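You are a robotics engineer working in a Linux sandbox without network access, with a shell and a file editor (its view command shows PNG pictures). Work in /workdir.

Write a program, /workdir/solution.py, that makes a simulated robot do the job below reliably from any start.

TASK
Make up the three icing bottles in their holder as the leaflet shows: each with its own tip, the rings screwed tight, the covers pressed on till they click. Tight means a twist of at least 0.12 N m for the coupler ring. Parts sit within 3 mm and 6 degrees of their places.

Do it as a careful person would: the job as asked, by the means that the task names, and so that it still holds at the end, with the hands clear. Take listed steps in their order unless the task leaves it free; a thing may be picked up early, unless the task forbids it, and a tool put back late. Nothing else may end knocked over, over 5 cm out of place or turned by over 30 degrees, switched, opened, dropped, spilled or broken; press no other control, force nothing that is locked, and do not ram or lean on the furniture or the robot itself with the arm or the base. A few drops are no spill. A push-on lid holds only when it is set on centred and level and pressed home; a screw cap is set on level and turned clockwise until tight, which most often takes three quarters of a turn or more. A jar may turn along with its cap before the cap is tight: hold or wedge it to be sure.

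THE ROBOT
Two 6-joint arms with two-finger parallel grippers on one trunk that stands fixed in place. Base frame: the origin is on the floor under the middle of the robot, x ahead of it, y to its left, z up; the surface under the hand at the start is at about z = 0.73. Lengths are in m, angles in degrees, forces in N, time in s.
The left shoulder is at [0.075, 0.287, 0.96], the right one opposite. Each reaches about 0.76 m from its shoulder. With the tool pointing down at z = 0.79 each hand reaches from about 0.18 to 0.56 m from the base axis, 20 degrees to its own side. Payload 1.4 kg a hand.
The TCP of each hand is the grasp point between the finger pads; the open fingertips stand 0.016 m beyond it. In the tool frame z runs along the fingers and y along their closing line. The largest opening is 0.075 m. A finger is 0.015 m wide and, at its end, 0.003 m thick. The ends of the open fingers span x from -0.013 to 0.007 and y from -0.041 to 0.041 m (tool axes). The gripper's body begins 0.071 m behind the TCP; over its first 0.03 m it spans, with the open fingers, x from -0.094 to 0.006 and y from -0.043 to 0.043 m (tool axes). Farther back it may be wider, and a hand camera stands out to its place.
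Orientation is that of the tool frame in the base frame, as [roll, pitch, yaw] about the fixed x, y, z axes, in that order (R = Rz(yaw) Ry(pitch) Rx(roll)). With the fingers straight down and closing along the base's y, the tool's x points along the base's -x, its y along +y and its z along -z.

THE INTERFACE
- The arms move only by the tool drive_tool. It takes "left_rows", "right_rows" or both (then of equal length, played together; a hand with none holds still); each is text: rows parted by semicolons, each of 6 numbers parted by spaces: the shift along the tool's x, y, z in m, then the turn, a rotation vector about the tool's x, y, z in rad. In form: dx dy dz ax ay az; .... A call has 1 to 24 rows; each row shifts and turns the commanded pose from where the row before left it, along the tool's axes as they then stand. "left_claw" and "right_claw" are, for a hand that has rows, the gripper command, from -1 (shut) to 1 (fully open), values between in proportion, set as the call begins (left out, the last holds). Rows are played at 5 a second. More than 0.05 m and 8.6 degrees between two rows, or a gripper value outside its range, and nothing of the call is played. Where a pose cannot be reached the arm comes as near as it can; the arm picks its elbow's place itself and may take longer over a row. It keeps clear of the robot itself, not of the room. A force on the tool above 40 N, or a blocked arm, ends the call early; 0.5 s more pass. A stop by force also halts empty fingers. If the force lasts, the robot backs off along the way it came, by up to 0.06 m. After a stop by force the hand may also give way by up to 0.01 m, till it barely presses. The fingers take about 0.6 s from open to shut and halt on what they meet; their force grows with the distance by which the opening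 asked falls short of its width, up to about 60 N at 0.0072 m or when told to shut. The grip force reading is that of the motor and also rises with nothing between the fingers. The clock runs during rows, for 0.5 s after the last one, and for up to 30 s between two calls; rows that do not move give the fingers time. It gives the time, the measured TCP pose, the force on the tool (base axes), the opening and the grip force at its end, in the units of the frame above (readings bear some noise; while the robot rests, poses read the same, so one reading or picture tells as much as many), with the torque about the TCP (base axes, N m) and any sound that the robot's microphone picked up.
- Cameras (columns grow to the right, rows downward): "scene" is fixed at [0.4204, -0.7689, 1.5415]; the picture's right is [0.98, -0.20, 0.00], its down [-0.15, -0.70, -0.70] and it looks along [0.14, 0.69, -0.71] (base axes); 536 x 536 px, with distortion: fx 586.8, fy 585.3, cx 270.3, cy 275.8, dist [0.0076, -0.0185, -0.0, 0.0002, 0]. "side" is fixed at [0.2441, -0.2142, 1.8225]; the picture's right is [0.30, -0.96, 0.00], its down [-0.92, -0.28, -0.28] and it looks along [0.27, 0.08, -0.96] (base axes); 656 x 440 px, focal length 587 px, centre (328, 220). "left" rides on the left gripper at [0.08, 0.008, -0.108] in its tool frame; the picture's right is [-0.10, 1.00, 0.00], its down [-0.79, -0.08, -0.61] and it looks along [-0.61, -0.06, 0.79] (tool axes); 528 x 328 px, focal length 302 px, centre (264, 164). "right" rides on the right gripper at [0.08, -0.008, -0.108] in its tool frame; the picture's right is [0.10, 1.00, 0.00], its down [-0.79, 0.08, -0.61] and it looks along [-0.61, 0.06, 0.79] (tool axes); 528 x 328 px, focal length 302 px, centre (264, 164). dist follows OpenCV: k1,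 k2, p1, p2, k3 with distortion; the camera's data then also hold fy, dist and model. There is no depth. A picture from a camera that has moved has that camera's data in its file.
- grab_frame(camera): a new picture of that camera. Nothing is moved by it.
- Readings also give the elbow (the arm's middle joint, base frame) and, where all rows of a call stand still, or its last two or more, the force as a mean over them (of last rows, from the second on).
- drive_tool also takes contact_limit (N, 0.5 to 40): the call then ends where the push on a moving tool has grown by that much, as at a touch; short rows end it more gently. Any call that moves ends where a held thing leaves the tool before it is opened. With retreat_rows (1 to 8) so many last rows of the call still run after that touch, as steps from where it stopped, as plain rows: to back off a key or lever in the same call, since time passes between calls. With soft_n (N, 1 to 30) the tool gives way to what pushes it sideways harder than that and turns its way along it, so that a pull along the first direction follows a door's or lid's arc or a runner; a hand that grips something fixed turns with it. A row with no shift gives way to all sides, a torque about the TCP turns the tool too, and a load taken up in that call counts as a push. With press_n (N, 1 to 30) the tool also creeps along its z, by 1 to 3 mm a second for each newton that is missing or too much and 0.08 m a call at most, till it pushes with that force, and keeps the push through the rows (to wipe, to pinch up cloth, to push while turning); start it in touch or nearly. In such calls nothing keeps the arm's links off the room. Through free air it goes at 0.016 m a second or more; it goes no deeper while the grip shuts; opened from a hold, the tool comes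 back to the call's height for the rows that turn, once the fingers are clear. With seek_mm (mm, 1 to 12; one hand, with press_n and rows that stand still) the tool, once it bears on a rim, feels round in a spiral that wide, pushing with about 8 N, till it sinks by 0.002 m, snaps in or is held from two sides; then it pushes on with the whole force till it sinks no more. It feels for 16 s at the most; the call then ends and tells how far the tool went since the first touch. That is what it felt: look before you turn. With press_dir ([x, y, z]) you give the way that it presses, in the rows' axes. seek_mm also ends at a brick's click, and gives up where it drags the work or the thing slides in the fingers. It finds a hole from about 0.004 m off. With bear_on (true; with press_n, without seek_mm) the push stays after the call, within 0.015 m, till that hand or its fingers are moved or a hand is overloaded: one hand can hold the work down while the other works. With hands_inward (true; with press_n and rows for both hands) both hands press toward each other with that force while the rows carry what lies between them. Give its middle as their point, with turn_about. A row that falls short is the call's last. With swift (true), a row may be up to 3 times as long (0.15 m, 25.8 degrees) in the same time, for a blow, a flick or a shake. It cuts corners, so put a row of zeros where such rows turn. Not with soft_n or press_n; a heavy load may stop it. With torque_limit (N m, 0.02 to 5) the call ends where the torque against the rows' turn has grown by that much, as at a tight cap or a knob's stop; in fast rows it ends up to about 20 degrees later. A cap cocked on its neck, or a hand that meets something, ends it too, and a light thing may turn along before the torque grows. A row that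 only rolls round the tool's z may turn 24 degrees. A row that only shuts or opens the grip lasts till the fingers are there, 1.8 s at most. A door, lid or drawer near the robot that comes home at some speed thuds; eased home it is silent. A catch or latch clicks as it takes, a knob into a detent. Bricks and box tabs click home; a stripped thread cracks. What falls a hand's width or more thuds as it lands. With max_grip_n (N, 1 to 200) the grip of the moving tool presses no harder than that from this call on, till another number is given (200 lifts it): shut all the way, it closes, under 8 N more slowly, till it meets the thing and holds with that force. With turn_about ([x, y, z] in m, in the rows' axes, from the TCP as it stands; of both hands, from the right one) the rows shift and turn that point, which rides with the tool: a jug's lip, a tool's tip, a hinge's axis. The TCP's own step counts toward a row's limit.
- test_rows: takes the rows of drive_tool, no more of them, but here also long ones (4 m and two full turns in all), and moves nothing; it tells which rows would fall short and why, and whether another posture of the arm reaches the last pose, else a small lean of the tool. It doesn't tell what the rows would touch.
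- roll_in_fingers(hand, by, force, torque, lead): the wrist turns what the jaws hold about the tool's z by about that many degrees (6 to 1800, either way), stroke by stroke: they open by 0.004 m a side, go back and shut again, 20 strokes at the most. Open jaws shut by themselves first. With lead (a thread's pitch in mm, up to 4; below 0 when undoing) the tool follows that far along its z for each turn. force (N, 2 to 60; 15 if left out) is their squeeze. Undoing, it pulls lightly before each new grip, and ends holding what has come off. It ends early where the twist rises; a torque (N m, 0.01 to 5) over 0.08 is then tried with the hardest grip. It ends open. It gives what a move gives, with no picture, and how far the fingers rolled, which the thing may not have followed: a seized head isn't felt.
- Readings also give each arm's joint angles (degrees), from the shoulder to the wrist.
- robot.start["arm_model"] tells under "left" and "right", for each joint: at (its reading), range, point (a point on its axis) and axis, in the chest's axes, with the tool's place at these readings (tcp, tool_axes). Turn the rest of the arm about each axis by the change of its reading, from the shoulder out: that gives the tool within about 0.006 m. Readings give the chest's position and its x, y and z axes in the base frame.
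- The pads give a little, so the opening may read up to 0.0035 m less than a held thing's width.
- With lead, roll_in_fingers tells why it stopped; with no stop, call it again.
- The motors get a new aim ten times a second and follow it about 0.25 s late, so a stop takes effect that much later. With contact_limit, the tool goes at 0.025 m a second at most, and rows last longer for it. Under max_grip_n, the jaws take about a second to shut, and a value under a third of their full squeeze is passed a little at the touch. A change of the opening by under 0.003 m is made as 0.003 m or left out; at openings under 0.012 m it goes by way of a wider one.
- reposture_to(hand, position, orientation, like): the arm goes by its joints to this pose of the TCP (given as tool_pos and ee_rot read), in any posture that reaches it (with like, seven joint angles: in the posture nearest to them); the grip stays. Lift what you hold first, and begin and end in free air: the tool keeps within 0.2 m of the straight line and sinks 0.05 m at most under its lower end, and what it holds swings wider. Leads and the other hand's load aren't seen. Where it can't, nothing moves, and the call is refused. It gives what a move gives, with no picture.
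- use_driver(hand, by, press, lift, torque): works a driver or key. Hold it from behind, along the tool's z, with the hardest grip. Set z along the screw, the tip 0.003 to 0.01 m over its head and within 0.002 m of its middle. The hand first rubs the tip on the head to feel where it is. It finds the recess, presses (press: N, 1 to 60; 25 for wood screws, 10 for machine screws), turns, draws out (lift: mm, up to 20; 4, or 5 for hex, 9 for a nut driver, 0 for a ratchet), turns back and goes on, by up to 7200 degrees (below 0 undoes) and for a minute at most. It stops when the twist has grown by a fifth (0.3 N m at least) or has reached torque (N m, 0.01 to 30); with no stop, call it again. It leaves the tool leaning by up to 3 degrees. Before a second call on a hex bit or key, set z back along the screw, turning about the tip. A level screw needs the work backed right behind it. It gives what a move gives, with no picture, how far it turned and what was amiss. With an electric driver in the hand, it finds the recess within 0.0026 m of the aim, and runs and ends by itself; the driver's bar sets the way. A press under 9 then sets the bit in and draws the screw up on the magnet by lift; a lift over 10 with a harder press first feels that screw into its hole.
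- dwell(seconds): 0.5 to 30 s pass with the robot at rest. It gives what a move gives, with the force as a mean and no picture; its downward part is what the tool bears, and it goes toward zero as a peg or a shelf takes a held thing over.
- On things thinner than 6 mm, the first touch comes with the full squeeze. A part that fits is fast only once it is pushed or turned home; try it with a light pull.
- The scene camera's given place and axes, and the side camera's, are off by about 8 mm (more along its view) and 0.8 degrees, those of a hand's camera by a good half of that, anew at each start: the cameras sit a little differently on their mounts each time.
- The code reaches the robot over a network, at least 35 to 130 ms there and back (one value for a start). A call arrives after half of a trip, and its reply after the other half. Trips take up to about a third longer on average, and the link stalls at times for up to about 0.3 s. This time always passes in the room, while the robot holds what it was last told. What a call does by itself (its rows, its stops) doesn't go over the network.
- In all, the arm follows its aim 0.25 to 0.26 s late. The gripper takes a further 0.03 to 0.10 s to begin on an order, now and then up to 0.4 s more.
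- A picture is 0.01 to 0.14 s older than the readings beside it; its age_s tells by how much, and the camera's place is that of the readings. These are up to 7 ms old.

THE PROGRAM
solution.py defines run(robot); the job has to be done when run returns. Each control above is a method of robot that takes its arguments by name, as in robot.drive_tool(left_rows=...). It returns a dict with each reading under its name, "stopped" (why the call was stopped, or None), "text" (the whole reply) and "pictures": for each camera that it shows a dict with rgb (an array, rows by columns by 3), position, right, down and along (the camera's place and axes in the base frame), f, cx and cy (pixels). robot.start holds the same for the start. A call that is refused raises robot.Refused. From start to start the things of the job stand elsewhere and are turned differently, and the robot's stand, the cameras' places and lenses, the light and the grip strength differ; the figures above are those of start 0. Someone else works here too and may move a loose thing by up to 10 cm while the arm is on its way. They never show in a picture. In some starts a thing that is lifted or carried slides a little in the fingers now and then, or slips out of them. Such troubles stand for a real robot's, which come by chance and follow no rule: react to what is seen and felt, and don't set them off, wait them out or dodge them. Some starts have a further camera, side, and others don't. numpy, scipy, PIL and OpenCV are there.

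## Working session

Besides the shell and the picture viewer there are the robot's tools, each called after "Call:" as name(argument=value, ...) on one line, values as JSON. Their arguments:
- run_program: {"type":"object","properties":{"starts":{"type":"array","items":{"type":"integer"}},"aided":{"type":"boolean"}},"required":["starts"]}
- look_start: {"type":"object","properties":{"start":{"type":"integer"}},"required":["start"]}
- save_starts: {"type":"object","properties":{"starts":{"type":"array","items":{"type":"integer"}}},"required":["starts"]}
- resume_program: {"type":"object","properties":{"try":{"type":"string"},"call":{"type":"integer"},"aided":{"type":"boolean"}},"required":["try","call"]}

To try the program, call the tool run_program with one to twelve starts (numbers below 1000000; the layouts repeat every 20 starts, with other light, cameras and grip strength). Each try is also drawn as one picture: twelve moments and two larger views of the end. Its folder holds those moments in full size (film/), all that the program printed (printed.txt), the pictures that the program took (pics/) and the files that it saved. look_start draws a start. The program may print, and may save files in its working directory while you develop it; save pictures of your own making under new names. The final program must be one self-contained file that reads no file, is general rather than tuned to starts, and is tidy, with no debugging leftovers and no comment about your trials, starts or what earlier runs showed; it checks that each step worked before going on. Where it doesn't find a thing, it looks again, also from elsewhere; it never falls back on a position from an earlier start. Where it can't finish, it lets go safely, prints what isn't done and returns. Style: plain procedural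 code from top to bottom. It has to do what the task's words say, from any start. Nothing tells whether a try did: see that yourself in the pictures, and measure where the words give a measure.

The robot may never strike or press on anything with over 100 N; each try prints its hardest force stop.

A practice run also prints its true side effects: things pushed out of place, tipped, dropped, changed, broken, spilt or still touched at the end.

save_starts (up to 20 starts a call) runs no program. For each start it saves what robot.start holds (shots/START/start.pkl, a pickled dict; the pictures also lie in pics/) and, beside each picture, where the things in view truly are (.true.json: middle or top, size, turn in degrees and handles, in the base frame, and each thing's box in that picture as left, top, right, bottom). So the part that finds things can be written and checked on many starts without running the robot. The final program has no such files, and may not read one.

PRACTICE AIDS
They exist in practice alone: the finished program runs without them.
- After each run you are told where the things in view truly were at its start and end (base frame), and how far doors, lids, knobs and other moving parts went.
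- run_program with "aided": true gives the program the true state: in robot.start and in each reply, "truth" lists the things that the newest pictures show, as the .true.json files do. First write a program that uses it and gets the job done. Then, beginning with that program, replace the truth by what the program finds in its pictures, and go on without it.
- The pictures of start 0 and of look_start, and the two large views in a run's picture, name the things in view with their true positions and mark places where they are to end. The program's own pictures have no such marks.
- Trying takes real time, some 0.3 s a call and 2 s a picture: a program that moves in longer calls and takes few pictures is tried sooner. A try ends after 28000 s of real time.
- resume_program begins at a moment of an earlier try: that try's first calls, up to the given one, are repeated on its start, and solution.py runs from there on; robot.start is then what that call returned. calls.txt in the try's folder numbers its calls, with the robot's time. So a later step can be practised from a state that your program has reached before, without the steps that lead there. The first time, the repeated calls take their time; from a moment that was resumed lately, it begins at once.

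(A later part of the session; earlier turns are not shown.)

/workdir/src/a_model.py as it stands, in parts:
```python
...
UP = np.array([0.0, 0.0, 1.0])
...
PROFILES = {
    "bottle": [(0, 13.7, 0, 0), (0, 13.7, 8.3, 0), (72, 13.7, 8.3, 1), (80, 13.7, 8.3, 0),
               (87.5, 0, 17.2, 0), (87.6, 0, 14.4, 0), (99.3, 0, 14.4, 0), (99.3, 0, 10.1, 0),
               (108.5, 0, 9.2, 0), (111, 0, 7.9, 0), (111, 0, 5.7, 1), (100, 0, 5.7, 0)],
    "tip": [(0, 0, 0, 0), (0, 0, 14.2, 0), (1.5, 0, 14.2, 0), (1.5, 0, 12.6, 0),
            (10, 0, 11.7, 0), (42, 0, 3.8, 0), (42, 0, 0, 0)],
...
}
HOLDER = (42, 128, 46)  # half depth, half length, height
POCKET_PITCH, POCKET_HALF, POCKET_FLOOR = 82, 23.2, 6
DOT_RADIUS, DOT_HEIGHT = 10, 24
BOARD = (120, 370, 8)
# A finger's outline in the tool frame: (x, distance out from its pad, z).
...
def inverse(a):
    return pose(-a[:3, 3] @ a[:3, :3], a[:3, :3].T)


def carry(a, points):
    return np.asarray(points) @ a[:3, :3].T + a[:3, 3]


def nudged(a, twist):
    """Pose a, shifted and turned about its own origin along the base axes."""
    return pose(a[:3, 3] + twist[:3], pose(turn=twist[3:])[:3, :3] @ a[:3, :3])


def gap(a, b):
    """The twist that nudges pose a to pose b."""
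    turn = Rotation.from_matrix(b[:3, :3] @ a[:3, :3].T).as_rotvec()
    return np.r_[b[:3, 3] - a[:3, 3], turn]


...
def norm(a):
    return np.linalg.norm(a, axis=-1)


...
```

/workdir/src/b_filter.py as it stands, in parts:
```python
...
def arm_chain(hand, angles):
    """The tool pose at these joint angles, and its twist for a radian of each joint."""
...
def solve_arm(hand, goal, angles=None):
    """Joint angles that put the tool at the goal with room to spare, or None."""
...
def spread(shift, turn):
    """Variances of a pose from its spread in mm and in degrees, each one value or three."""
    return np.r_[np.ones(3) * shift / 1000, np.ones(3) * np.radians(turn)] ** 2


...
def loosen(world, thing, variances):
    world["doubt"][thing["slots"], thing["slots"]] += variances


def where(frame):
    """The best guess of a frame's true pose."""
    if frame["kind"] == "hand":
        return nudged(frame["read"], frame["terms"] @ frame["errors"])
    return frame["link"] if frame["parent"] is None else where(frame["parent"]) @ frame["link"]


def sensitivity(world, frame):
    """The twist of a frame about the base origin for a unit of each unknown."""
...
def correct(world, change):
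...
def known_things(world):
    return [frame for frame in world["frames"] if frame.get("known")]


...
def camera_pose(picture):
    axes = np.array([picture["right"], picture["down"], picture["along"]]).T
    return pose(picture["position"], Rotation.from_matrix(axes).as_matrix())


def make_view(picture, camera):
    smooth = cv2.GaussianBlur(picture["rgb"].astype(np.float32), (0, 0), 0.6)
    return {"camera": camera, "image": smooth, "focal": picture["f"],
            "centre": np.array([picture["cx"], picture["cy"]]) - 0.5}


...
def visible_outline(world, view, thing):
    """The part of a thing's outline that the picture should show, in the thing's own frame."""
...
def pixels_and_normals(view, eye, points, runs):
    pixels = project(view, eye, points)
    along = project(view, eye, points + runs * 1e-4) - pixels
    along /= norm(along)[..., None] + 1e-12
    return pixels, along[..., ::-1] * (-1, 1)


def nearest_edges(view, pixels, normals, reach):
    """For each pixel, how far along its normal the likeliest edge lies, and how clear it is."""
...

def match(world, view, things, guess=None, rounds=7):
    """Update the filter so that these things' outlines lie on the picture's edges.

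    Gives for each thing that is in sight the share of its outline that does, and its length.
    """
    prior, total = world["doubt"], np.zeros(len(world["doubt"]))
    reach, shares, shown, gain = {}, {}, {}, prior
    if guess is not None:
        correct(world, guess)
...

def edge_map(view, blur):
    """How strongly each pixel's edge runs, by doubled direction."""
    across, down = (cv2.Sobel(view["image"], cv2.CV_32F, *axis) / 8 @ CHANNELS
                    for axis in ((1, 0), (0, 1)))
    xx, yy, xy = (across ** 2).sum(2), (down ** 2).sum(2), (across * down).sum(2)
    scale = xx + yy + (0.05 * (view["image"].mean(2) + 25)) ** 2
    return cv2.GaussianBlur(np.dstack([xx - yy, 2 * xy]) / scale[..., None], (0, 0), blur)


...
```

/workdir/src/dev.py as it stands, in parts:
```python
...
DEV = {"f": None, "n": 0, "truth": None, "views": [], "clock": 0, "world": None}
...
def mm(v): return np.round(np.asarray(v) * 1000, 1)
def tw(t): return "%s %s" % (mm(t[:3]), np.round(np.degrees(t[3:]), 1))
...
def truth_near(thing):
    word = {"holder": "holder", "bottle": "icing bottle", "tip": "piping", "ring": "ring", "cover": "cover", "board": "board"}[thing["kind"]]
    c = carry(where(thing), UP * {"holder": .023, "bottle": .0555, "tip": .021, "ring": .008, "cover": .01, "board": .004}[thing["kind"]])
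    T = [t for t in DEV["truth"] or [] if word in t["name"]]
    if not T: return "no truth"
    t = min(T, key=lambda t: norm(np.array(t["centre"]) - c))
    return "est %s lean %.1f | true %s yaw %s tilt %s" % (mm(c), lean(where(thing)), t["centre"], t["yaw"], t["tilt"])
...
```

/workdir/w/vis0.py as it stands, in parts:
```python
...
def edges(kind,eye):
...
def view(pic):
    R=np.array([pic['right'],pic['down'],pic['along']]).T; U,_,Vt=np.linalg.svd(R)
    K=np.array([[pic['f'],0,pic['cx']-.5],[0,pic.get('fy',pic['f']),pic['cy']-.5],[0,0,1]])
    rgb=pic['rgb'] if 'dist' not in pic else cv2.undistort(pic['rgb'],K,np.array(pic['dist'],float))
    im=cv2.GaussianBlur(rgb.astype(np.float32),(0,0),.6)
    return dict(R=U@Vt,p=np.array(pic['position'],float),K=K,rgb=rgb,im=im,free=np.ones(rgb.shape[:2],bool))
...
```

```bash
cd /workdir; cat > w/lib.py <<'EOF'
import sys,glob,pickle,copy
src="".join(open('/workdir/src/'+f).read() for f in ("a_model.py","b_filter.py","c_move.py","d_plan.py","dev.py"))
exec(src)
def load(run,n):
    d=sorted(glob.glob('/workdir/runs/%s*'%run))[0]
    w,r=pickle.load(open('%s/st/%04d.pkl'%(d,n),'rb'))
    name=list(r['pictures'])[0]; pic=r['pictures'][name]; hand=w[name]
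    hand["read"]=camera_pose(pic)@inverse(hand["mount"]); DEV["truth"]=r.get("truth")
    return w,hand,make_view(pic,hand["camera"]),r
def free(w,hand,mm_=6,deg=2):
    s=hand["slots"][-6:]; w["doubt"][s,s]+=spread(mm_,deg)
EOF
cat > w/t6.py <<'EOF'
exec(open('/workdir/w/lib.py').read())
for n in (37,39,43,44,63,64,66,80,82,86,87,120,122,126,127,147,150):
    w,h,v,r=load('008',n)
    b=w[("yellow" if n<70 else "green" if n<110 else "pink")+" bottle"]
    free(w,h); loosen(w,b,spread(5,3)); before=where(h)
    things=[t for t in known_things(w) if t is b or t["kind"]!="bottle" or n<40]
    s=match(w,v,things); s=match(w,v,things)
    print(n,h["name"],tw(gap(before,where(h))),truth_near(b),{k:round(float(x[0]),2) for k,x in s.items() if k in ("holder",b["name"])}, mm(b["link"][:3,3]) if b["parent"] else "")
print([t for t in DEV["truth"] if "pink" in t["name"]]); print({k:x for k,x in r["pictures"]["left"].items() if k!="rgb"})
import pickle,glob
print({(k,tuple(sorted(p))) for f in glob.glob('/workdir/shots/*/start.pkl') for k,p in pickle.load(open(f,'rb'))["pictures"].items()})
EOF
python3 w/t6.py
```

```text
37 left [-1.7  0.9 -0.2] [-0.1 -0.   0.1] est [463.2 336.2 796.7] lean 2.3 | true [0.463, 0.335, 0.798] yaw -76.0 tilt 2 {'holder': 0.53, 'yellow bottle': 0.85} [33.6 -0.8 55.1]
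39 left [-1.6 -0.2 -4.4] [ 0.   0.7 -0. ] est [526.8 -44.9 838. ] lean 3.2 | true [0.523, -0.045, 0.839] yaw -90.0 tilt 3 {'holder': 0.81, 'yellow bottle': 0.79} [33.9 -0.7 55. ]
43 left [ 0.3 -0.5  0.5] [-0.1  0.  -0.1] est [528.9 -45.5 838. ] lean 2.2 | true [0.525, -0.045, 0.839] yaw -90.0 tilt 2 {'holder': 0.8, 'yellow bottle': 0.79} [34.  -0.7 54.9]
44 right [ 0.1 -0.5  1. ] [-0.1  0.1 -0.1] est [525.8 -43.4 836.7] lean 4.5 | true [0.525, -0.045, 0.839] yaw -90.0 tilt 2 {'holder': 0.76, 'yellow bottle': 0.73} [38.3 -1.7 53.2]
63 left [1.3 0.8 0.1] [0.  0.1 0. ] est [534.  -46.3 807. ] lean 1.2 | true [0.53, -0.046, 0.808] yaw -90.0 tilt 1 {'holder': 0.66, 'yellow bottle': 0.78} [34.  -0.6 54.6]
64 right [ 0.6 -0.2  0.8] [-0.   0.2  0. ] est [531.4 -44.  807.2] lean 1.8 | true [0.53, -0.046, 0.808] yaw -90.0 tilt 1 {'holder': 0.72, 'yellow bottle': 0.84} [35.6  1.4 53.2]
66 left [ 0.  -0.1 -0. ] [-0. -0.  0.] est [533.3 -47.1 801.9] lean 0.5 | true [0.532, -0.047, 0.802] yaw -90.0 tilt 0 {'holder': 0.65, 'yellow bottle': 0.72} 
80 left [-1.8  1.4  0.9] [0.4 0.2 0.2] est [532.8 237.2 795.1] lean 2.4 | true [0.532, 0.236, 0.795] yaw -99.0 tilt 2 {'holder': 0.74, 'green bottle': 0.82} [29.2 -0.1 58.3]
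82 left [ 0.3 -0.4 -0.6] [-0.1 -0.  -0.1] est [527.4  37.2 848.2] lean 1.3 | true [0.524, 0.037, 0.849] yaw -91.0 tilt 1 {'holder': 0.85, 'green bottle': 0.76} [29.4 -0.2 58.3]
86 left [ 0.1 -0.2  0.2] [-0.  0. -0.] est [527.7  37.1 841.4] lean 1.3 | true [0.524, 0.037, 0.843] yaw -91.0 tilt 1 {'holder': 0.8, 'green bottle': 0.75} [29.3 -0.3 58.3]
87 right [-0.6  0.   0.2] [-0.  -0.1 -0.1] est [526.1  41.7 841. ] lean 0.9 | true [0.524, 0.037, 0.843] yaw -91.0 tilt 1 {'holder': 0.73, 'green bottle': 0.82} [30.7  4.1 57.9]
120 left [-0.4  0.4 -0.3] [0.  0.1 0. ] est [576.5 334.5 793.8] lean 1.8 | true [0.574, 0.334, 0.795] yaw -84.0 tilt 2 {'pink bottle': 0.83} [25.2 -0.5 60.4]
122 left [ 0.3 -0.4 -0. ] [-0. -0.  0.] est [526.7 116.4 850. ] lean 1.0 | true [0.524, 0.116, 0.851] yaw -90.0 tilt 1 {'holder': 0.77, 'pink bottle': 0.78} [25.4 -0.5 60.5]
126 left [ 0.2 -0.6  0.1] [ 0.   0.1 -0.1] est [527.7 116.1 838.9] lean 2.0 | true [0.525, 0.116, 0.84] yaw -90.0 tilt 2 {'holder': 0.64, 'pink bottle': 0.73} [23.6 -0.6 63.4]
127 right [-1.4  0.4 -1.2] [ 0.1 -0.4 -0. ] est [524.5 117.2 839.1] lean 2.0 | true [0.525, 0.116, 0.84] yaw -90.0 tilt 2 {'holder': 0.63, 'pink bottle': 0.74} [27.2 -1.2 61.6]
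147 left [-0.4  0.5 -0.1] [-0.3 -0.6 -0.1] est [532.  117.4 802.1] lean 4.0 | true [0.53, 0.117, 0.804] yaw -90.0 tilt 3 {'holder': 0.54, 'pink bottle': 0.73} [24.1 -0.5 63.3]
150 left [ 0.1  0.6 -0.1] [-0.3 -0.3 -0.2] est [532.9 117.2 802.1] lean 0.5 | true [0.532, 0.117, 0.802] yaw -90.0 tilt 0 {'holder': 0.55, 'pink bottle': 0.72} 
[{'name': 'pink icing bottle', 'centre': [0.532, 0.117, 0.802], 'size': [0.044, 0.044, 0.111], 'yaw': -90.0, 'tilt': 0, 'foot_top_z': [0.747, 0.858]}]
{'position': array([0.4, 0.1, 0.9]), 'right': array([0.1, 1. , 0. ]), 'down': array([ 0.5, -0.1,  0.9]), 'along': array([ 0.9, -0. , -0.5]), 'f': 301.9, 'cx': 264.0, 'cy': 164.0, 'age_s': 0.046}
{('right', ('age_s', 'along', 'cx', 'cy', 'down', 'f', 'position', 'rgb', 'right')), ('side', ('age_s', 'along', 'cx', 'cy', 'down', 'f', 'position', 'rgb', 'right')), ('scene', ('age_s', 'along', 'cx', 'cy', 'dist', 'down', 'f', 'fy', 'model', 'position', 'rgb', 'right')), ('left', ('age_s', 'along', 'cx', 'cy', 'down', 'f', 'position', 'rgb', 'right'))}
```

```bash
cd /workdir; cat > w/ba.py <<'EOF'
exec(open('/workdir/w/lib.py').read())
np.set_printoptions(precision=2)
HALF={"holder": .023, "bottle": .0555, "tip": .021, "ring": .008, "cover": .01, "board": .004}
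WORD={"holder": "holder", "bottle": "icing bottle", "tip": "piping", "ring": "ring", "cover": "cover", "board": "board"}
names=[]
for k,P in PROFILES.items():
    for i in range(len(P)): names+=[(k,i,'z'),(k,i,'r')]
names+=[("bottle",0,'flat')]+[("holder",0,x) for x in ("hx","hy","hz","px","py","pitch","dotz","dotr")]+[("board",0,x) for x in ("hx","hy","hz")]+[("cam",0,"f")]
IX={n:i for i,n in enumerate(names)}
def fields(kind,p):
    D=np.zeros((len(p),3,len(names))); x,y,z=p.T; n=np.arange(len(p))
    if kind in PROFILES:
        P=np.array(PROFILES[kind],float); best=np.full(len(p),1e9); seg=np.zeros(len(p),int); fr=np.zeros(len(p)); dirs=np.zeros((len(p),2)); fl=np.zeros(len(p))
        for i in range(len(P)-1):
            for f in np.linspace(0,1,41):
                h,flat,r=(P[i]*(1-f)+P[i+1]*f)[:3]; q=np.sign(p[:,:2])*np.maximum(np.abs(p[:,:2])-flat,0); d=np.hypot(norm(q)-r,z-h); m=d<best
                best[m]=d[m]; seg[m]=i; fr[m]=f; dirs[m]=q[m]/(norm(q[m])[:,None]+1e-9); fl[m]=flat/max(P[0,1],1e-9)
        for j,wt in ((seg,1-fr),(seg+1,fr)):
            iz=np.array([IX[kind,a,'z'] for a in j]); D[n,2,iz]+=wt; D[n,0,iz+1]+=wt*dirs[:,0]; D[n,1,iz+1]+=wt*dirs[:,1]
        if kind=="bottle": D[:,:2,IX[kind,0,'flat']]=np.sign(p[:,:2])*fl[:,None]
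    elif kind=="board":
        D[:,0,IX[kind,0,'hx']]=x/BOARD[0]; D[:,1,IX[kind,0,'hy']]=y/BOARD[1]; D[:,2,IX[kind,0,'hz']]=z/BOARD[2]-1
    else:
        dot=x<-HOLDER[0]-.1; pock=(np.abs(x)<30)&(np.abs(y)<115); out=~dot&~pock; k=np.rint(y/POCKET_PITCH); I=lambda s:IX[kind,0,s]
        D[:,0,I('hx')]=x/HOLDER[0]*~pock; D[:,1,I('hy')]=y/HOLDER[1]*out; D[:,2,I('hz')]=z/HOLDER[2]*~dot
        D[:,0,I('px')]=x/POCKET_HALF*pock; D[:,1,I('py')]=(y-k*POCKET_PITCH)/POCKET_HALF*pock; D[:,1,I('pitch')]=k*~out
        D[:,2,I('dotz')]=dot; D[:,1,I('dotr')]=dot*(y-k*POCKET_PITCH)/DOT_RADIUS; D[:,2,I('dotr')]=dot*(z-DOT_HEIGHT)/DOT_RADIUS
    return D
def one(w,h,v,r):
    free(w,h,4,1.5); things=[]; exact={}
    for t in known_things(w):
        c=carry(where(t),UP*HALF[t["kind"]]); T=[q for q in r.get("truth") or [] if WORD[t["kind"]] in q["name"]]
        if not T: continue
        q=min(T,key=lambda q:norm(np.array(q["centre"])-c))
        if norm(np.array(q["centre"])-c)>0.008 or q["tilt"]>8: continue
        if t["parent"] is not None or abs(c[2]-HALF[t["kind"]]-.738)>.003 and t["kind"]!="board": loosen(w,t,spread(2,1))
        things.append(t); exact[t["name"]]=q
    s=match(w,v,things); s=match(w,v,things); eye=where(v["camera"])
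    things=[t for t in things if s.get(t["name"],(0,))[0]>0.5]
    N=len(names); M=N+6+6*len(things); A=np.zeros((M,M)); b=np.zeros(M); A[N:N+6,N:N+6]+=np.diag(1/spread(20,5))
    for k,t in enumerate(things):
        at=where(t); loc,runs=visible_outline(w,v,t); P=carry(at,loc); px,nm=pixels_and_normals(v,eye,P,runs@at[:3,:3].T)
        off,clear=nearest_edges(v,px,nm,1.5); L=carry(inverse(eye),P); pull=nm*v["focal"]/L[:,2:]; pull=np.c_[pull,-(pull*L[:,:2]).sum(1)/L[:,2]]@eye[:3,:3].T
        J=np.zeros((len(P),M)); J[:,:N]=np.einsum('ni,nij->nj',pull@at[:3,:3],fields(t["kind"],loc*1000))/1000; J[:,IX["cam",0,"f"]]=((px-v["centre"])*nm).sum(1)/100
        c=carry(at,UP*HALF[t["kind"]]); J[:,N:N+6]=-np.c_[pull,np.cross(P-eye[:3,3],pull)]; o=N+6+6*k; J[:,o:o+6]=np.c_[pull,np.cross(P-c,pull)]
        W=clear/(1+off**2)**2/1.0; A+=(J.T*W)@J; b+=(J.T*W)@off
        q=exact[t["name"]]; rest=q["tilt"]==0 and t["parent"] is None; ground=rest and q["foot_top_z"][0]<.7385
        d=np.r_[np.array(q["centre"])-c,np.cross(at[:3,2],UP) if rest else np.zeros(3)]
        if ground: d[2]=q["foot_top_z"][0]+HALF[t["kind"]]-c[2]
        iv=1/spread((.3,.3,.03 if ground else .4),(.05,.05,.3) if ground else .4 if rest else 2); A[o:o+6,o:o+6]+=np.diag(iv); b[o:o+6]+=iv*d
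    K=np.linalg.solve(A[N:,N:],np.c_[A[N:,:N],b[N:]]); return A[:N,:N]-A[:N,N:]@K[:,:N], b[:N]-A[:N,N:]@K[:,N]
if __name__=="__main__":
    A=0;b=0
    for run in sys.argv[1:]:
        for f in sorted(glob.glob('/workdir/runs/%s*/st/*.pkl'%run)):
            a_,b_=one(*load(run,int(f[-8:-4]))); A=A+a_; b=b+b_
    P=np.eye(len(names))/1.0**2
    def tie(a,c,s=.01): e=np.zeros(len(names)); e[IX[a]]=1; e[IX[c]]=-1; P[:]+=np.outer(e,e)/s**2
    tie(("bottle",1,'r'),("bottle",2,'r')); tie(("bottle",2,'r'),("bottle",3,'r'))
    for k in PROFILES:
        P[IX[k,1,'z'],IX[k,1,'z']]+=1e4; P[IX[k,0,'z'],IX[k,0,'z']]+=1e4
    P[IX["cam",0,"f"],IX["cam",0,"f"]]+=float(os.environ.get("FIX",1e4))
    C=np.linalg.inv(A+P); x=C@b; sd=np.sqrt(np.diag(C))
    for k,Pr in PROFILES.items():
        print(k," ".join("(%.1f%+.1f~%.1f, %.1f%+.2f~%.2f)"%(row[0],x[IX[k,i,'z']],sd[IX[k,i,'z']],row[2],x[IX[k,i,'r']],sd[IX[k,i,'r']]) for i,row in enumerate(Pr)))
    print(" ".join("%s.%s %+.2f~%.2f"%(n[0],n[2],x[i],sd[i]) for i,n in enumerate(names) if n[2] not in 'zr'))
EOF
time python3 w/ba.py 008; FIX=0 python3 w/ba.py 008 | tail -1
```

```text
bottle (0.0+0.0~0.0, 0.0+0.00~1.00) (0.0+0.0~0.0, 8.3-0.18~0.12) (72.0-0.7~0.1, 8.3-0.17~0.12) (80.0-0.5~0.1, 8.3-0.18~0.12) (87.5-1.0~0.2, 17.2-0.19~0.17) (87.6-0.0~0.7, 14.4-0.24~0.06) (99.3-0.5~0.1, 14.4-0.27~0.05) (99.3-0.6~0.6, 10.1-0.09~0.10) (108.5-0.5~0.3, 9.2-0.16~0.09) (111.0-0.8~0.1, 7.9-0.09~0.12) (111.0-0.7~0.1, 5.7-0.00~0.06) (100.0-0.0~1.0, 5.7-0.10~0.99)
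tip (0.0+0.0~0.0, 0.0+0.00~1.00) (0.0-0.0~0.0, 14.2-0.10~0.10) (1.5-0.0~0.3, 14.2-0.20~0.15) (1.5+0.1~0.9, 12.6+0.02~0.18) (10.0+0.3~0.7, 11.7-0.19~0.15) (42.0-0.9~0.3, 3.8+0.28~0.12) (42.0+0.0~1.0, 0.0+0.00~1.00)
ring (0.0+0.0~0.0, 15.5+0.00~1.00) (0.0+0.0~0.0, 18.8-0.07~0.10) (13.1-0.1~0.5, 18.8+0.04~0.15) (16.0+0.5~0.2, 17.2-0.21~0.23) (16.0+0.3~0.1, 12.8-0.16~0.07) (13.0+0.0~1.0, 12.8-0.31~0.67)
cover (0.0+0.0~0.0, 0.0+0.00~1.00) (0.0-0.0~0.0, 10.1-0.03~0.15) (16.0+0.3~0.5, 10.1-0.26~0.18) (20.0+0.2~0.5, 7.5+0.13~0.53) (20.0+0.0~1.0, 0.0+0.00~1.00)
bottle.flat -0.11~0.10 holder.hx -0.02~0.04 holder.hy -0.03~0.08 holder.hz -0.94~0.09 holder.px -0.06~0.04 holder.py +0.11~0.03 holder.pitch -0.04~0.06 holder.dotz -0.79~0.12 holder.dotr +0.02~0.05 board.hx -1.09~0.12 board.hy -1.14~0.20 board.hz +1.11~0.79 cam.f -0.00~0.01
bottle.flat -0.13~0.10 holder.hx -0.05~0.05 holder.hy -0.03~0.08 holder.hz -0.94~0.09 holder.px -0.07~0.04 holder.py +0.11~0.03 holder.pitch -0.03~0.06 holder.dotz -0.80~0.12 holder.dotr +0.03~0.05 board.hx -1.11~0.12 board.hy -1.10~0.20 board.hz +1.01~0.79 cam.f -0.27~0.14
real	0m10.622s
user	0m20.745s
sys	0m0.280s
```

```bash
cd /workdir; python3 - <<'EOF'
s=open('src/a_model.py').read()
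a=s.index('    "bottle": [(0, 13.7'); b=s.index('    "tip": [')
s=s[:a]+'''    "bottle": [(0, 13.6, 0, 0), (0, 13.6, 8.1, 0), (71.3, 13.6, 8.1, 1), (79.5, 13.6, 8.1, 0),
               (86.5, 0, 17, 0), (86.6, 0, 14.2, 0), (98.8, 0, 14.2, 0), (98.8, 0, 10, 0),
               (108, 0, 9, 0), (110.2, 0, 7.8, 0), (110.2, 0, 5.7, 1), (100, 0, 5.7, 0)],
'''+s[b:]
s=s.replace("HOLDER = (42, 128, 46)","HOLDER = (42, 128, 45)").replace("= 82, 23.2, 6","= 82, 23.2, 9").replace("= 10, 24","= 10, 23.2").replace("(120, 370, 8)","(119, 369, 8)")
open('src/a_model.py','w').write(s)
EOF
python3 w/ba.py 008; python3 w/t6.py | head -17 | cut -c1-170
```

```text
bottle (0.0+0.0~0.0, 0.0+0.00~1.00) (0.0+0.0~0.0, 8.1+0.00~0.11) (71.3-0.3~0.1, 8.1+0.01~0.11) (79.5-0.2~0.1, 8.1+0.00~0.11) (86.5-0.3~0.1, 17.0-0.05~0.17) (86.6+0.0~0.8, 14.2-0.07~0.05) (98.8-0.1~0.1, 14.2-0.11~0.04) (98.8-0.0~0.6, 10.0-0.02~0.10) (108.0-0.2~0.3, 9.0+0.01~0.08) (110.2-0.2~0.1, 7.8-0.05~0.13) (110.2-0.1~0.1, 5.7-0.01~0.05) (100.0+0.0~1.0, 5.7-0.07~0.97)
tip (0.0+0.0~0.0, 0.0+0.00~1.00) (0.0-0.0~0.0, 14.2-0.06~0.09) (1.5-0.0~0.4, 14.2-0.24~0.15) (1.5+0.1~0.9, 12.6+0.00~0.18) (10.0+0.2~0.7, 11.7-0.21~0.16) (42.0-0.7~0.4, 3.8+0.25~0.13) (42.0+0.0~1.0, 0.0+0.00~1.00)
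ring (0.0+0.0~0.0, 15.5+0.00~1.00) (0.0-0.0~0.0, 18.8-0.05~0.10) (13.1-0.2~0.4, 18.8+0.03~0.14) (16.0+0.4~0.2, 17.2-0.20~0.23) (16.0+0.2~0.1, 12.8-0.15~0.07) (13.0-0.0~1.0, 12.8-0.31~0.69)
cover (0.0+0.0~0.0, 0.0+0.00~1.00) (0.0-0.0~0.0, 10.1-0.03~0.15) (16.0+0.3~0.5, 10.1-0.27~0.18) (20.0+0.2~0.5, 7.5+0.14~0.52) (20.0+0.0~1.0, 0.0+0.00~1.00)
bottle.flat -0.04~0.09 holder.hx -0.02~0.04 holder.hy -0.01~0.07 holder.hz -0.29~0.07 holder.px -0.07~0.03 holder.py +0.10~0.03 holder.pitch -0.02~0.05 holder.dotz -0.16~0.10 holder.dotr +0.03~0.05 board.hx -0.45~0.11 board.hy -0.38~0.19 board.hz +1.35~0.75 cam.f -0.00~0.01
37 left [ 0.6  0.6 -1.1] [-0.1 -0.  -0.1] est [463.9 335.5 797.1] lean 2.1 | true [0.463, 0.335, 0.798] yaw -76.0 tilt 2 {'holder': 0.62, 'yellow bottle': 0.86} [34.1 -0.
39 left [-1.7  0.  -5.2] [-0.1  0.5 -0.1] est [525.  -44.5 838.5] lean 2.9 | true [0.523, -0.045, 0.839] yaw -90.0 tilt 3 {'holder': 0.81, 'yellow bottle': 0.79} [34.4 -0
43 left [ 0.1 -0.3 -0.2] [-0.3 -0.1 -0.1] est [527.  -45.3 838.5] lean 1.8 | true [0.525, -0.045, 0.839] yaw -90.0 tilt 2 {'holder': 0.81, 'yellow bottle': 0.79} [34.5 -0
44 right [ 0.1  0.3 -1.1] [-0.   0.  -0.1] est [525.1 -44.7 836.6] lean 4.4 | true [0.525, -0.045, 0.839] yaw -90.0 tilt 2 {'holder': 0.75, 'yellow bottle': 0.69} [38.8 -
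63 left [ 1.3  0.9 -0.6] [-0.2 -0.1 -0. ] est [532.3 -46.1 807.4] lean 1.5 | true [0.53, -0.046, 0.808] yaw -90.0 tilt 1 {'holder': 0.67, 'yellow bottle': 0.79} [34.6 -0.
64 right [ 0.7  0.4 -1.1] [0.  0.1 0. ] est [530.7 -45.1 807.6] lean 2.0 | true [0.53, -0.046, 0.808] yaw -90.0 tilt 1 {'holder': 0.72, 'yellow bottle': 0.83} [35.7  0.2 
66 left [ 0.   0.1 -0.8] [-0.2 -0.1 -0. ] est [531.7 -46.8 802.2] lean 0.5 | true [0.532, -0.047, 0.802] yaw -90.0 tilt 0 {'holder': 0.65, 'yellow bottle': 0.75} 
80 left [-1.1  0.4 -0.8] [ 0.3 -0.   0.3] est [532.  236.6 794.8] lean 1.9 | true [0.532, 0.236, 0.795] yaw -99.0 tilt 2 {'holder': 0.76, 'green bottle': 0.83} [29.8 -0. 
82 left [ 0.1 -0.3 -1.6] [-0.2 -0.1 -0.1] est [525.7  37.4 848.7] lean 1.0 | true [0.524, 0.037, 0.849] yaw -91.0 tilt 1 {'holder': 0.85, 'green bottle': 0.77} [30.  -0.1
86 left [-0.  -0.1 -0.8] [-0.1 -0.1 -0.1] est [525.9  37.3 841.8] lean 1.0 | true [0.524, 0.037, 0.843] yaw -91.0 tilt 1 {'holder': 0.79, 'green bottle': 0.76} [29.9 -0.2
87 right [-0.5  1.  -2.4] [ 0.2 -0.2 -0.1] est [525.   39.9 841.3] lean 0.7 | true [0.524, 0.037, 0.843] yaw -91.0 tilt 1 {'holder': 0.73, 'green bottle': 0.82} [31.2  2.
120 left [-0.6 -0.3 -0.9] [0.  0.1 0.1] est [574.8 333.8 794.7] lean 1.7 | true [0.574, 0.334, 0.795] yaw -84.0 tilt 2 {'pink bottle': 0.85} [25.8 -0.4 58.5]
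122 left [ 0.3 -0.4 -1.1] [-0.  -0.1  0. ] est [525.2 116.6 850.5] lean 0.8 | true [0.524, 0.116, 0.851] yaw -90.0 tilt 1 {'holder': 0.77, 'pink bottle': 0.79} [26.  -0.4
126 left [ 0.2 -0.6 -0.9] [ 0.  -0.  -0.1] est [526.1 116.2 839.5] lean 2.2 | true [0.525, 0.116, 0.84] yaw -90.0 tilt 2 {'holder': 0.64, 'pink bottle': 0.75} [24.1 -0.5 
127 right [-0.6  1.1 -3.4] [ 0.3 -0.3 -0.1] est [524.8 117.6 839.6] lean 2.4 | true [0.525, 0.116, 0.84] yaw -90.0 tilt 2 {'holder': 0.62, 'pink bottle': 0.81} [25.6  1.5
147 left [-0.4  0.6 -1. ] [-0.4 -0.8 -0.1] est [530.4 117.6 802.7] lean 4.2 | true [0.53, 0.117, 0.804] yaw -90.0 tilt 3 {'holder': 0.54, 'pink bottle': 0.75} [24.7 -0.4 
150 left [ 0.1  0.6 -1. ] [-0.4 -0.4 -0.2] est [531.4 117.3 802.6] lean 0.9 | true [0.532, 0.117, 0.802] yaw -90.0 tilt 0 {'holder': 0.55, 'pink bottle': 0.73} 
```

```bash
cd /workdir; cat > w/t7.py <<'EOF'
exec(open('/workdir/w/lib.py').read())
ims=[]
for n in (43,63,66):
    w,h,v,r=load('008',n); b=w["yellow bottle"]
    free(w,h); loosen(w,b,spread(5,3)); things=[t for t in known_things(w) if t is b or t["kind"]!="bottle"]
    s=match(w,v,things); s=match(w,v,things)
    at=where(b); eye=where(v["camera"]); loc,runs=visible_outline(w,v,b); P=carry(at,loc); px,nm=pixels_and_normals(v,eye,P,runs@at[:3,:3].T)
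    off,cl=nearest_edges(v,px,nm,1.5)
    im=cv2.resize(v["image"].clip(0,255).astype(np.uint8),None,fx=3,fy=3,interpolation=cv2.INTER_CUBIC)
    for u,m,o,c in zip(px,nm,off,cl):
        if c>.3: a=(u+.5)*3-.5; e=a+m*o*20; cv2.line(im,tuple(np.rint(a).astype(int).tolist()),tuple(np.rint(e).astype(int).tolist()),(255,0,0),1)
    ims.append(im[::-1,::-1][130:,570:1110])
cv2.imwrite('/workdir/w/m.png',np.hstack(ims)[:,:,::-1])
EOF
python3 w/t7.py
```

```text
(no output)
```

View /workdir/w/m.png

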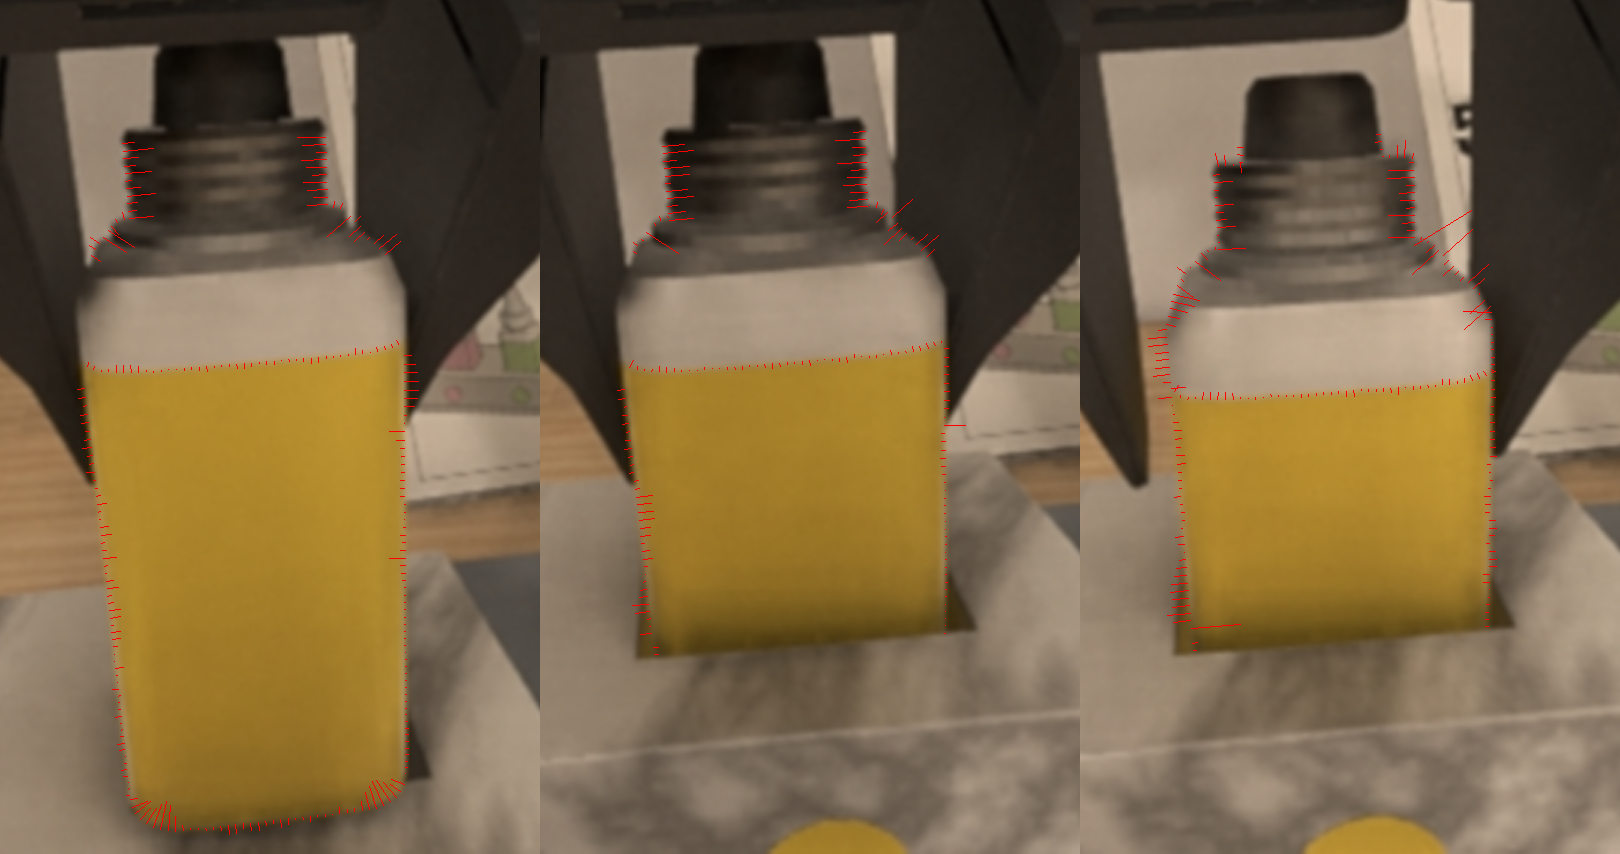

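```bash
cd /workdir; python3 - <<'EOF'
s=open('src/b_filter.py').read()
a=s.index('def match('); b=s.index('def edge_map(')
s=s[:a]+'''def outline_slack(view, eye, points, pixels):
    """How far, as a twist, an outline may mislead: blur makes a thing seem nearer or farther."""
    middle = points.mean(0)
    about = np.eye(6)
    about[:3, 3:] = np.cross(np.eye(3), middle)
    size = norm(pixels - pixels.mean(0)).mean()
    ray = np.r_[middle - eye[:3, 3], 0, 0, 0] * (0.006 + 0.45 / size)
    turn = 0.15 + 20 / size
    return about @ np.diag(spread(0.15, turn)) @ about.T + np.outer(ray, ray)


def measure(world, view, thing, fit, first_reach):
    """Find the edges near a thing's outline, and how they depend on the filter's unknowns."""
    eye, at = where(view["camera"]), where(thing)
    points, runs = carry(at, fit["shown"][0]), fit["shown"][1] @ at[:3, :3].T
    points = points + fit["off"][:3] + np.cross(fit["off"][3:], points)
    pixels, normals = pixels_and_normals(view, eye, points, runs)
    local = carry(inverse(eye), points)
    pull = normals * view["focal"] / local[:, 2:]
    pull = np.c_[pull, -(pull * local[:, :2]).sum(1) / local[:, 2]] @ eye[:3, :3].T
    rows = np.c_[pull, np.cross(points, pull)]
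    twist = sensitivity(world, thing) - sensitivity(world, view["camera"])
    slack = outline_slack(view, eye, points, pixels) * (thing["kind"] != "hand")
    unsure = np.sqrt(((rows @ (twist @ world["doubt"] @ twist.T + slack)) * rows).sum(1).mean())
    reach = max(1, 0.7 * fit["reach"]) if "reach" in fit else np.clip(unsure, 1.5, first_reach)
    offset, clear = nearest_edges(view, pixels, normals, reach)
    fit.update(rows=rows, twist=twist, slack=slack, reach=reach, clear=clear,
               offset=offset + rows @ fit["off"], share=np.mean(clear * np.exp(-0.5 * offset ** 2)))


def match(world, view, things, guess=None, rounds=7):
    """Update the filter so that these things' outlines lie on the picture's edges.

    Gives for each thing that is in sight the share of its outline that does, and its length.
    """
    prior, total = world["doubt"], np.zeros(len(world["doubt"]))
    if guess is not None:
        correct(world, guess)
        total += guess
    fits = {thing["name"]: {"off": np.zeros(6)} for thing in things}
    for turn in range(rounds):
        seen = {}
        for thing in things:
            fit = fits[thing["name"]]
            if turn % 3 == 0:
                fit["shown"] = visible_outline(world, view, thing)
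            if len(fit["shown"][0]) >= 8:
                measure(world, view, thing, fit, 7 if guess is None else 3)
                seen[thing["name"]] = fit
        step = np.zeros_like(total)
        for _ in range(3):
            weight, push = np.zeros_like(prior), np.zeros_like(total)
            for fit in seen.values():
                rows, twist, reach = fit["rows"], fit["twist"], fit["reach"]
                miss = (fit["offset"] - rows @ (twist @ step + fit["off"])) / reach
                weighted = rows.T * fit["clear"] / (1 + 2 * miss ** 2) ** 2 / (1.2 * reach) ** 2
                weighted = np.linalg.solve(np.eye(6) + weighted @ rows @ fit["slack"], weighted)
                fit["weighted"] = weighted
                weight += twist.T @ (weighted @ rows) @ twist
                push += twist.T @ (weighted @ fit["offset"])
            gain = np.linalg.solve(np.eye(len(prior)) + prior @ weight, prior)
            step = gain @ (push + weight @ total) - total
            for fit in seen.values():
                left = fit["offset"] - fit["rows"] @ (fit["twist"] @ step)
                fit["off"] = fit["slack"] @ (fit["weighted"] @ left)
        correct(world, step)
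        total += step
    world["doubt"] = (gain + gain.T) / 2
    return {name: (fit["share"], len(fit["offset"])) for name, fit in seen.items()}


'''+s[b:]
s=s.replace("def outline_slack(view, eye, points, pixels)","def outline_slack(eye, points, pixels)").replace("outline_slack(view, eye, points, pixels)","outline_slack(eye, points, pixels)")
open('src/b_filter.py','w').write(s)
EOF
cat > w/t8.py <<'EOF'
exec(open('/workdir/w/lib.py').read())
m=np.array([.5,.1,.8]); about=np.eye(6); about[:3,3:]=np.cross(np.eye(3),m); t=about@np.r_[0,0,0,.1,.2,.3]; print("fixed point check",t[:3]+np.cross(t[3:],m))
K=np.array([80,80,80,10,10,10.])
np.set_printoptions(precision=2)
for n in (30,37,39,80,82,104,120,122,147):
    w,h,v,r=load('008',n); T,J=arm_chain(h,h["angles"]); lag=gap(h["read"],h["aim"])
    q2=solve_arm(h,nudged(T,lag),h["angles"]); dq=np.radians(q2-h["angles"])
    print(n,"dq",np.degrees(dq),"sag2N",np.degrees(J.T@np.r_[0,0,2,0,0,0]/K),"F from lag",-np.linalg.solve(J.T,K*dq),"read",h["force"])
import time
for a,b_ in ((43,44),(86,87),(126,127)):
    w,h,v,r=load('008',a); b=w["left"]["held"]; free(w,h,3,1); loosen(w,b,spread(3,2)); free(w,w["right"],3,1); t=time.time()
    s=match(w,v,known_things(w)); print(truth_near(b),s[b["name"]],time.time()-t)
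    w2,h2,v2,r2=load('008',b_); v2["camera"]=w["right"]["camera"]; w["right"]["read"]=h2["read"]
    s=match(w,v2,known_things(w)); print("  +obs",truth_near(b),s[b["name"]])
EOF
OMP_NUM_THREADS=1 python3 w/t8.py
```

```text
fixed point check [0. 0. 0.]
30 dq [ 0.06  0.42  0.07 -0.25  0.18 -0.05] sag2N [ 0.   -0.57 -0.4  -1.04  0.1   0.  ] F from lag [-1.23  0.18  1.77 -0.09 -0.08 -0.03] read [ 0.8 -0.4  0. ]
37 dq [ 0.01 -1.04 -0.46 -0.79 -0.03 -0.13] sag2N [ 0.   -0.56 -0.39 -0.93  0.12 -0.01] F from lag [ 1.4   0.03 -3.94  0.03  0.14  0.05] read [ 0.4 -0.1 -2.6]
39 dq [ 0.08 -1.24  0.48 -1.28  0.46  0.03] sag2N [ 0.   -0.8  -0.45 -0.72  0.36 -0.02] F from lag [ 31.36 -27.98   6.81   6.23   8.39   2.57] read [ 3.3 -2.8 -0.2]
80 dq [-0.06 -1.01 -0.88 -0.33 -0.04 -0.02] sag2N [ 0.   -0.66 -0.4  -0.71 -0.04  0.01] F from lag [-2.61  0.1  -3.87 -0.07 -0.8   0.03] read [ 0.2 -0.8 -1.9]
82 dq [ 0.03 -0.02 -0.76 -0.45  0.41  0.3 ] sag2N [ 0.   -0.74 -0.44 -0.68  0.19 -0.  ] F from lag [-7.98  5.35 -2.58 -1.22 -2.   -0.41] read [-0.7  1.3 -1.9]
104 dq [ 0.68  1.36  1.92  2.9  -2.21  0.89] sag2N [ 0.   -0.76 -0.48 -1.08  0.26  0.02] F from lag [ 9.94 -4.16  5.44  1.19  2.07  0.36] read [3.4 0.6 3.8]
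120 dq [-0.12 -1.28 -0.26 -0.54 -0.07 -0.06] sag2N [ 0.   -0.72 -0.41 -0.49  0.01  0.  ] F from lag [ 5.45 -0.03 -2.77 -0.01  1.29  0.03] read [ 0.2 -0.1 -1.9]
122 dq [-0.16  0.25 -1.1  -0.    0.4   0.28] sag2N [ 0.   -0.69 -0.42 -0.5   0.09 -0.  ] F from lag [-12.92   5.26  -3.46  -1.29  -3.26  -0.34] read [-1.8 -0.2 -1.4]
147 dq [-0.07  0.08  0.25 -1.46 -0.04 -0.03] sag2N [ 0.   -0.7  -0.41 -0.58  0.1   0.  ] F from lag [ 2.66 -1.46  1.44  0.41  0.96  0.12] read [0.2 1.  1.2]
est [527.5 -45.3 838.4] lean 1.8 | true [0.525, -0.045, 0.839] yaw -90.0 tilt 2 (np.float64(0.7975712853964383), 237) 0.15901708602905273
  +obs est [525.2 -45.1 839.6] lean 1.7 | true [0.525, -0.045, 0.839] yaw -90.0 tilt 2 (np.float64(0.8054931970109863), 87)
est [526.4  37.5 841.8] lean 1.1 | true [0.524, 0.037, 0.843] yaw -91.0 tilt 1 (np.float64(0.7654888290502658), 241) 0.17368316650390625
  +obs est [524.8  37.7 842.9] lean 1.0 | true [0.524, 0.037, 0.843] yaw -91.0 tilt 1 (np.float64(0.8049263937763415), 90)
est [526.5 115.8 838.9] lean 2.1 | true [0.525, 0.116, 0.84] yaw -90.0 tilt 2 (np.float64(0.7524150509969465), 253) 0.16434621810913086
  +obs est [524.8 116.1 840.4] lean 2.1 | true [0.525, 0.116, 0.84] yaw -90.0 tilt 2 (np.float64(0.7971013028389196), 99)
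```

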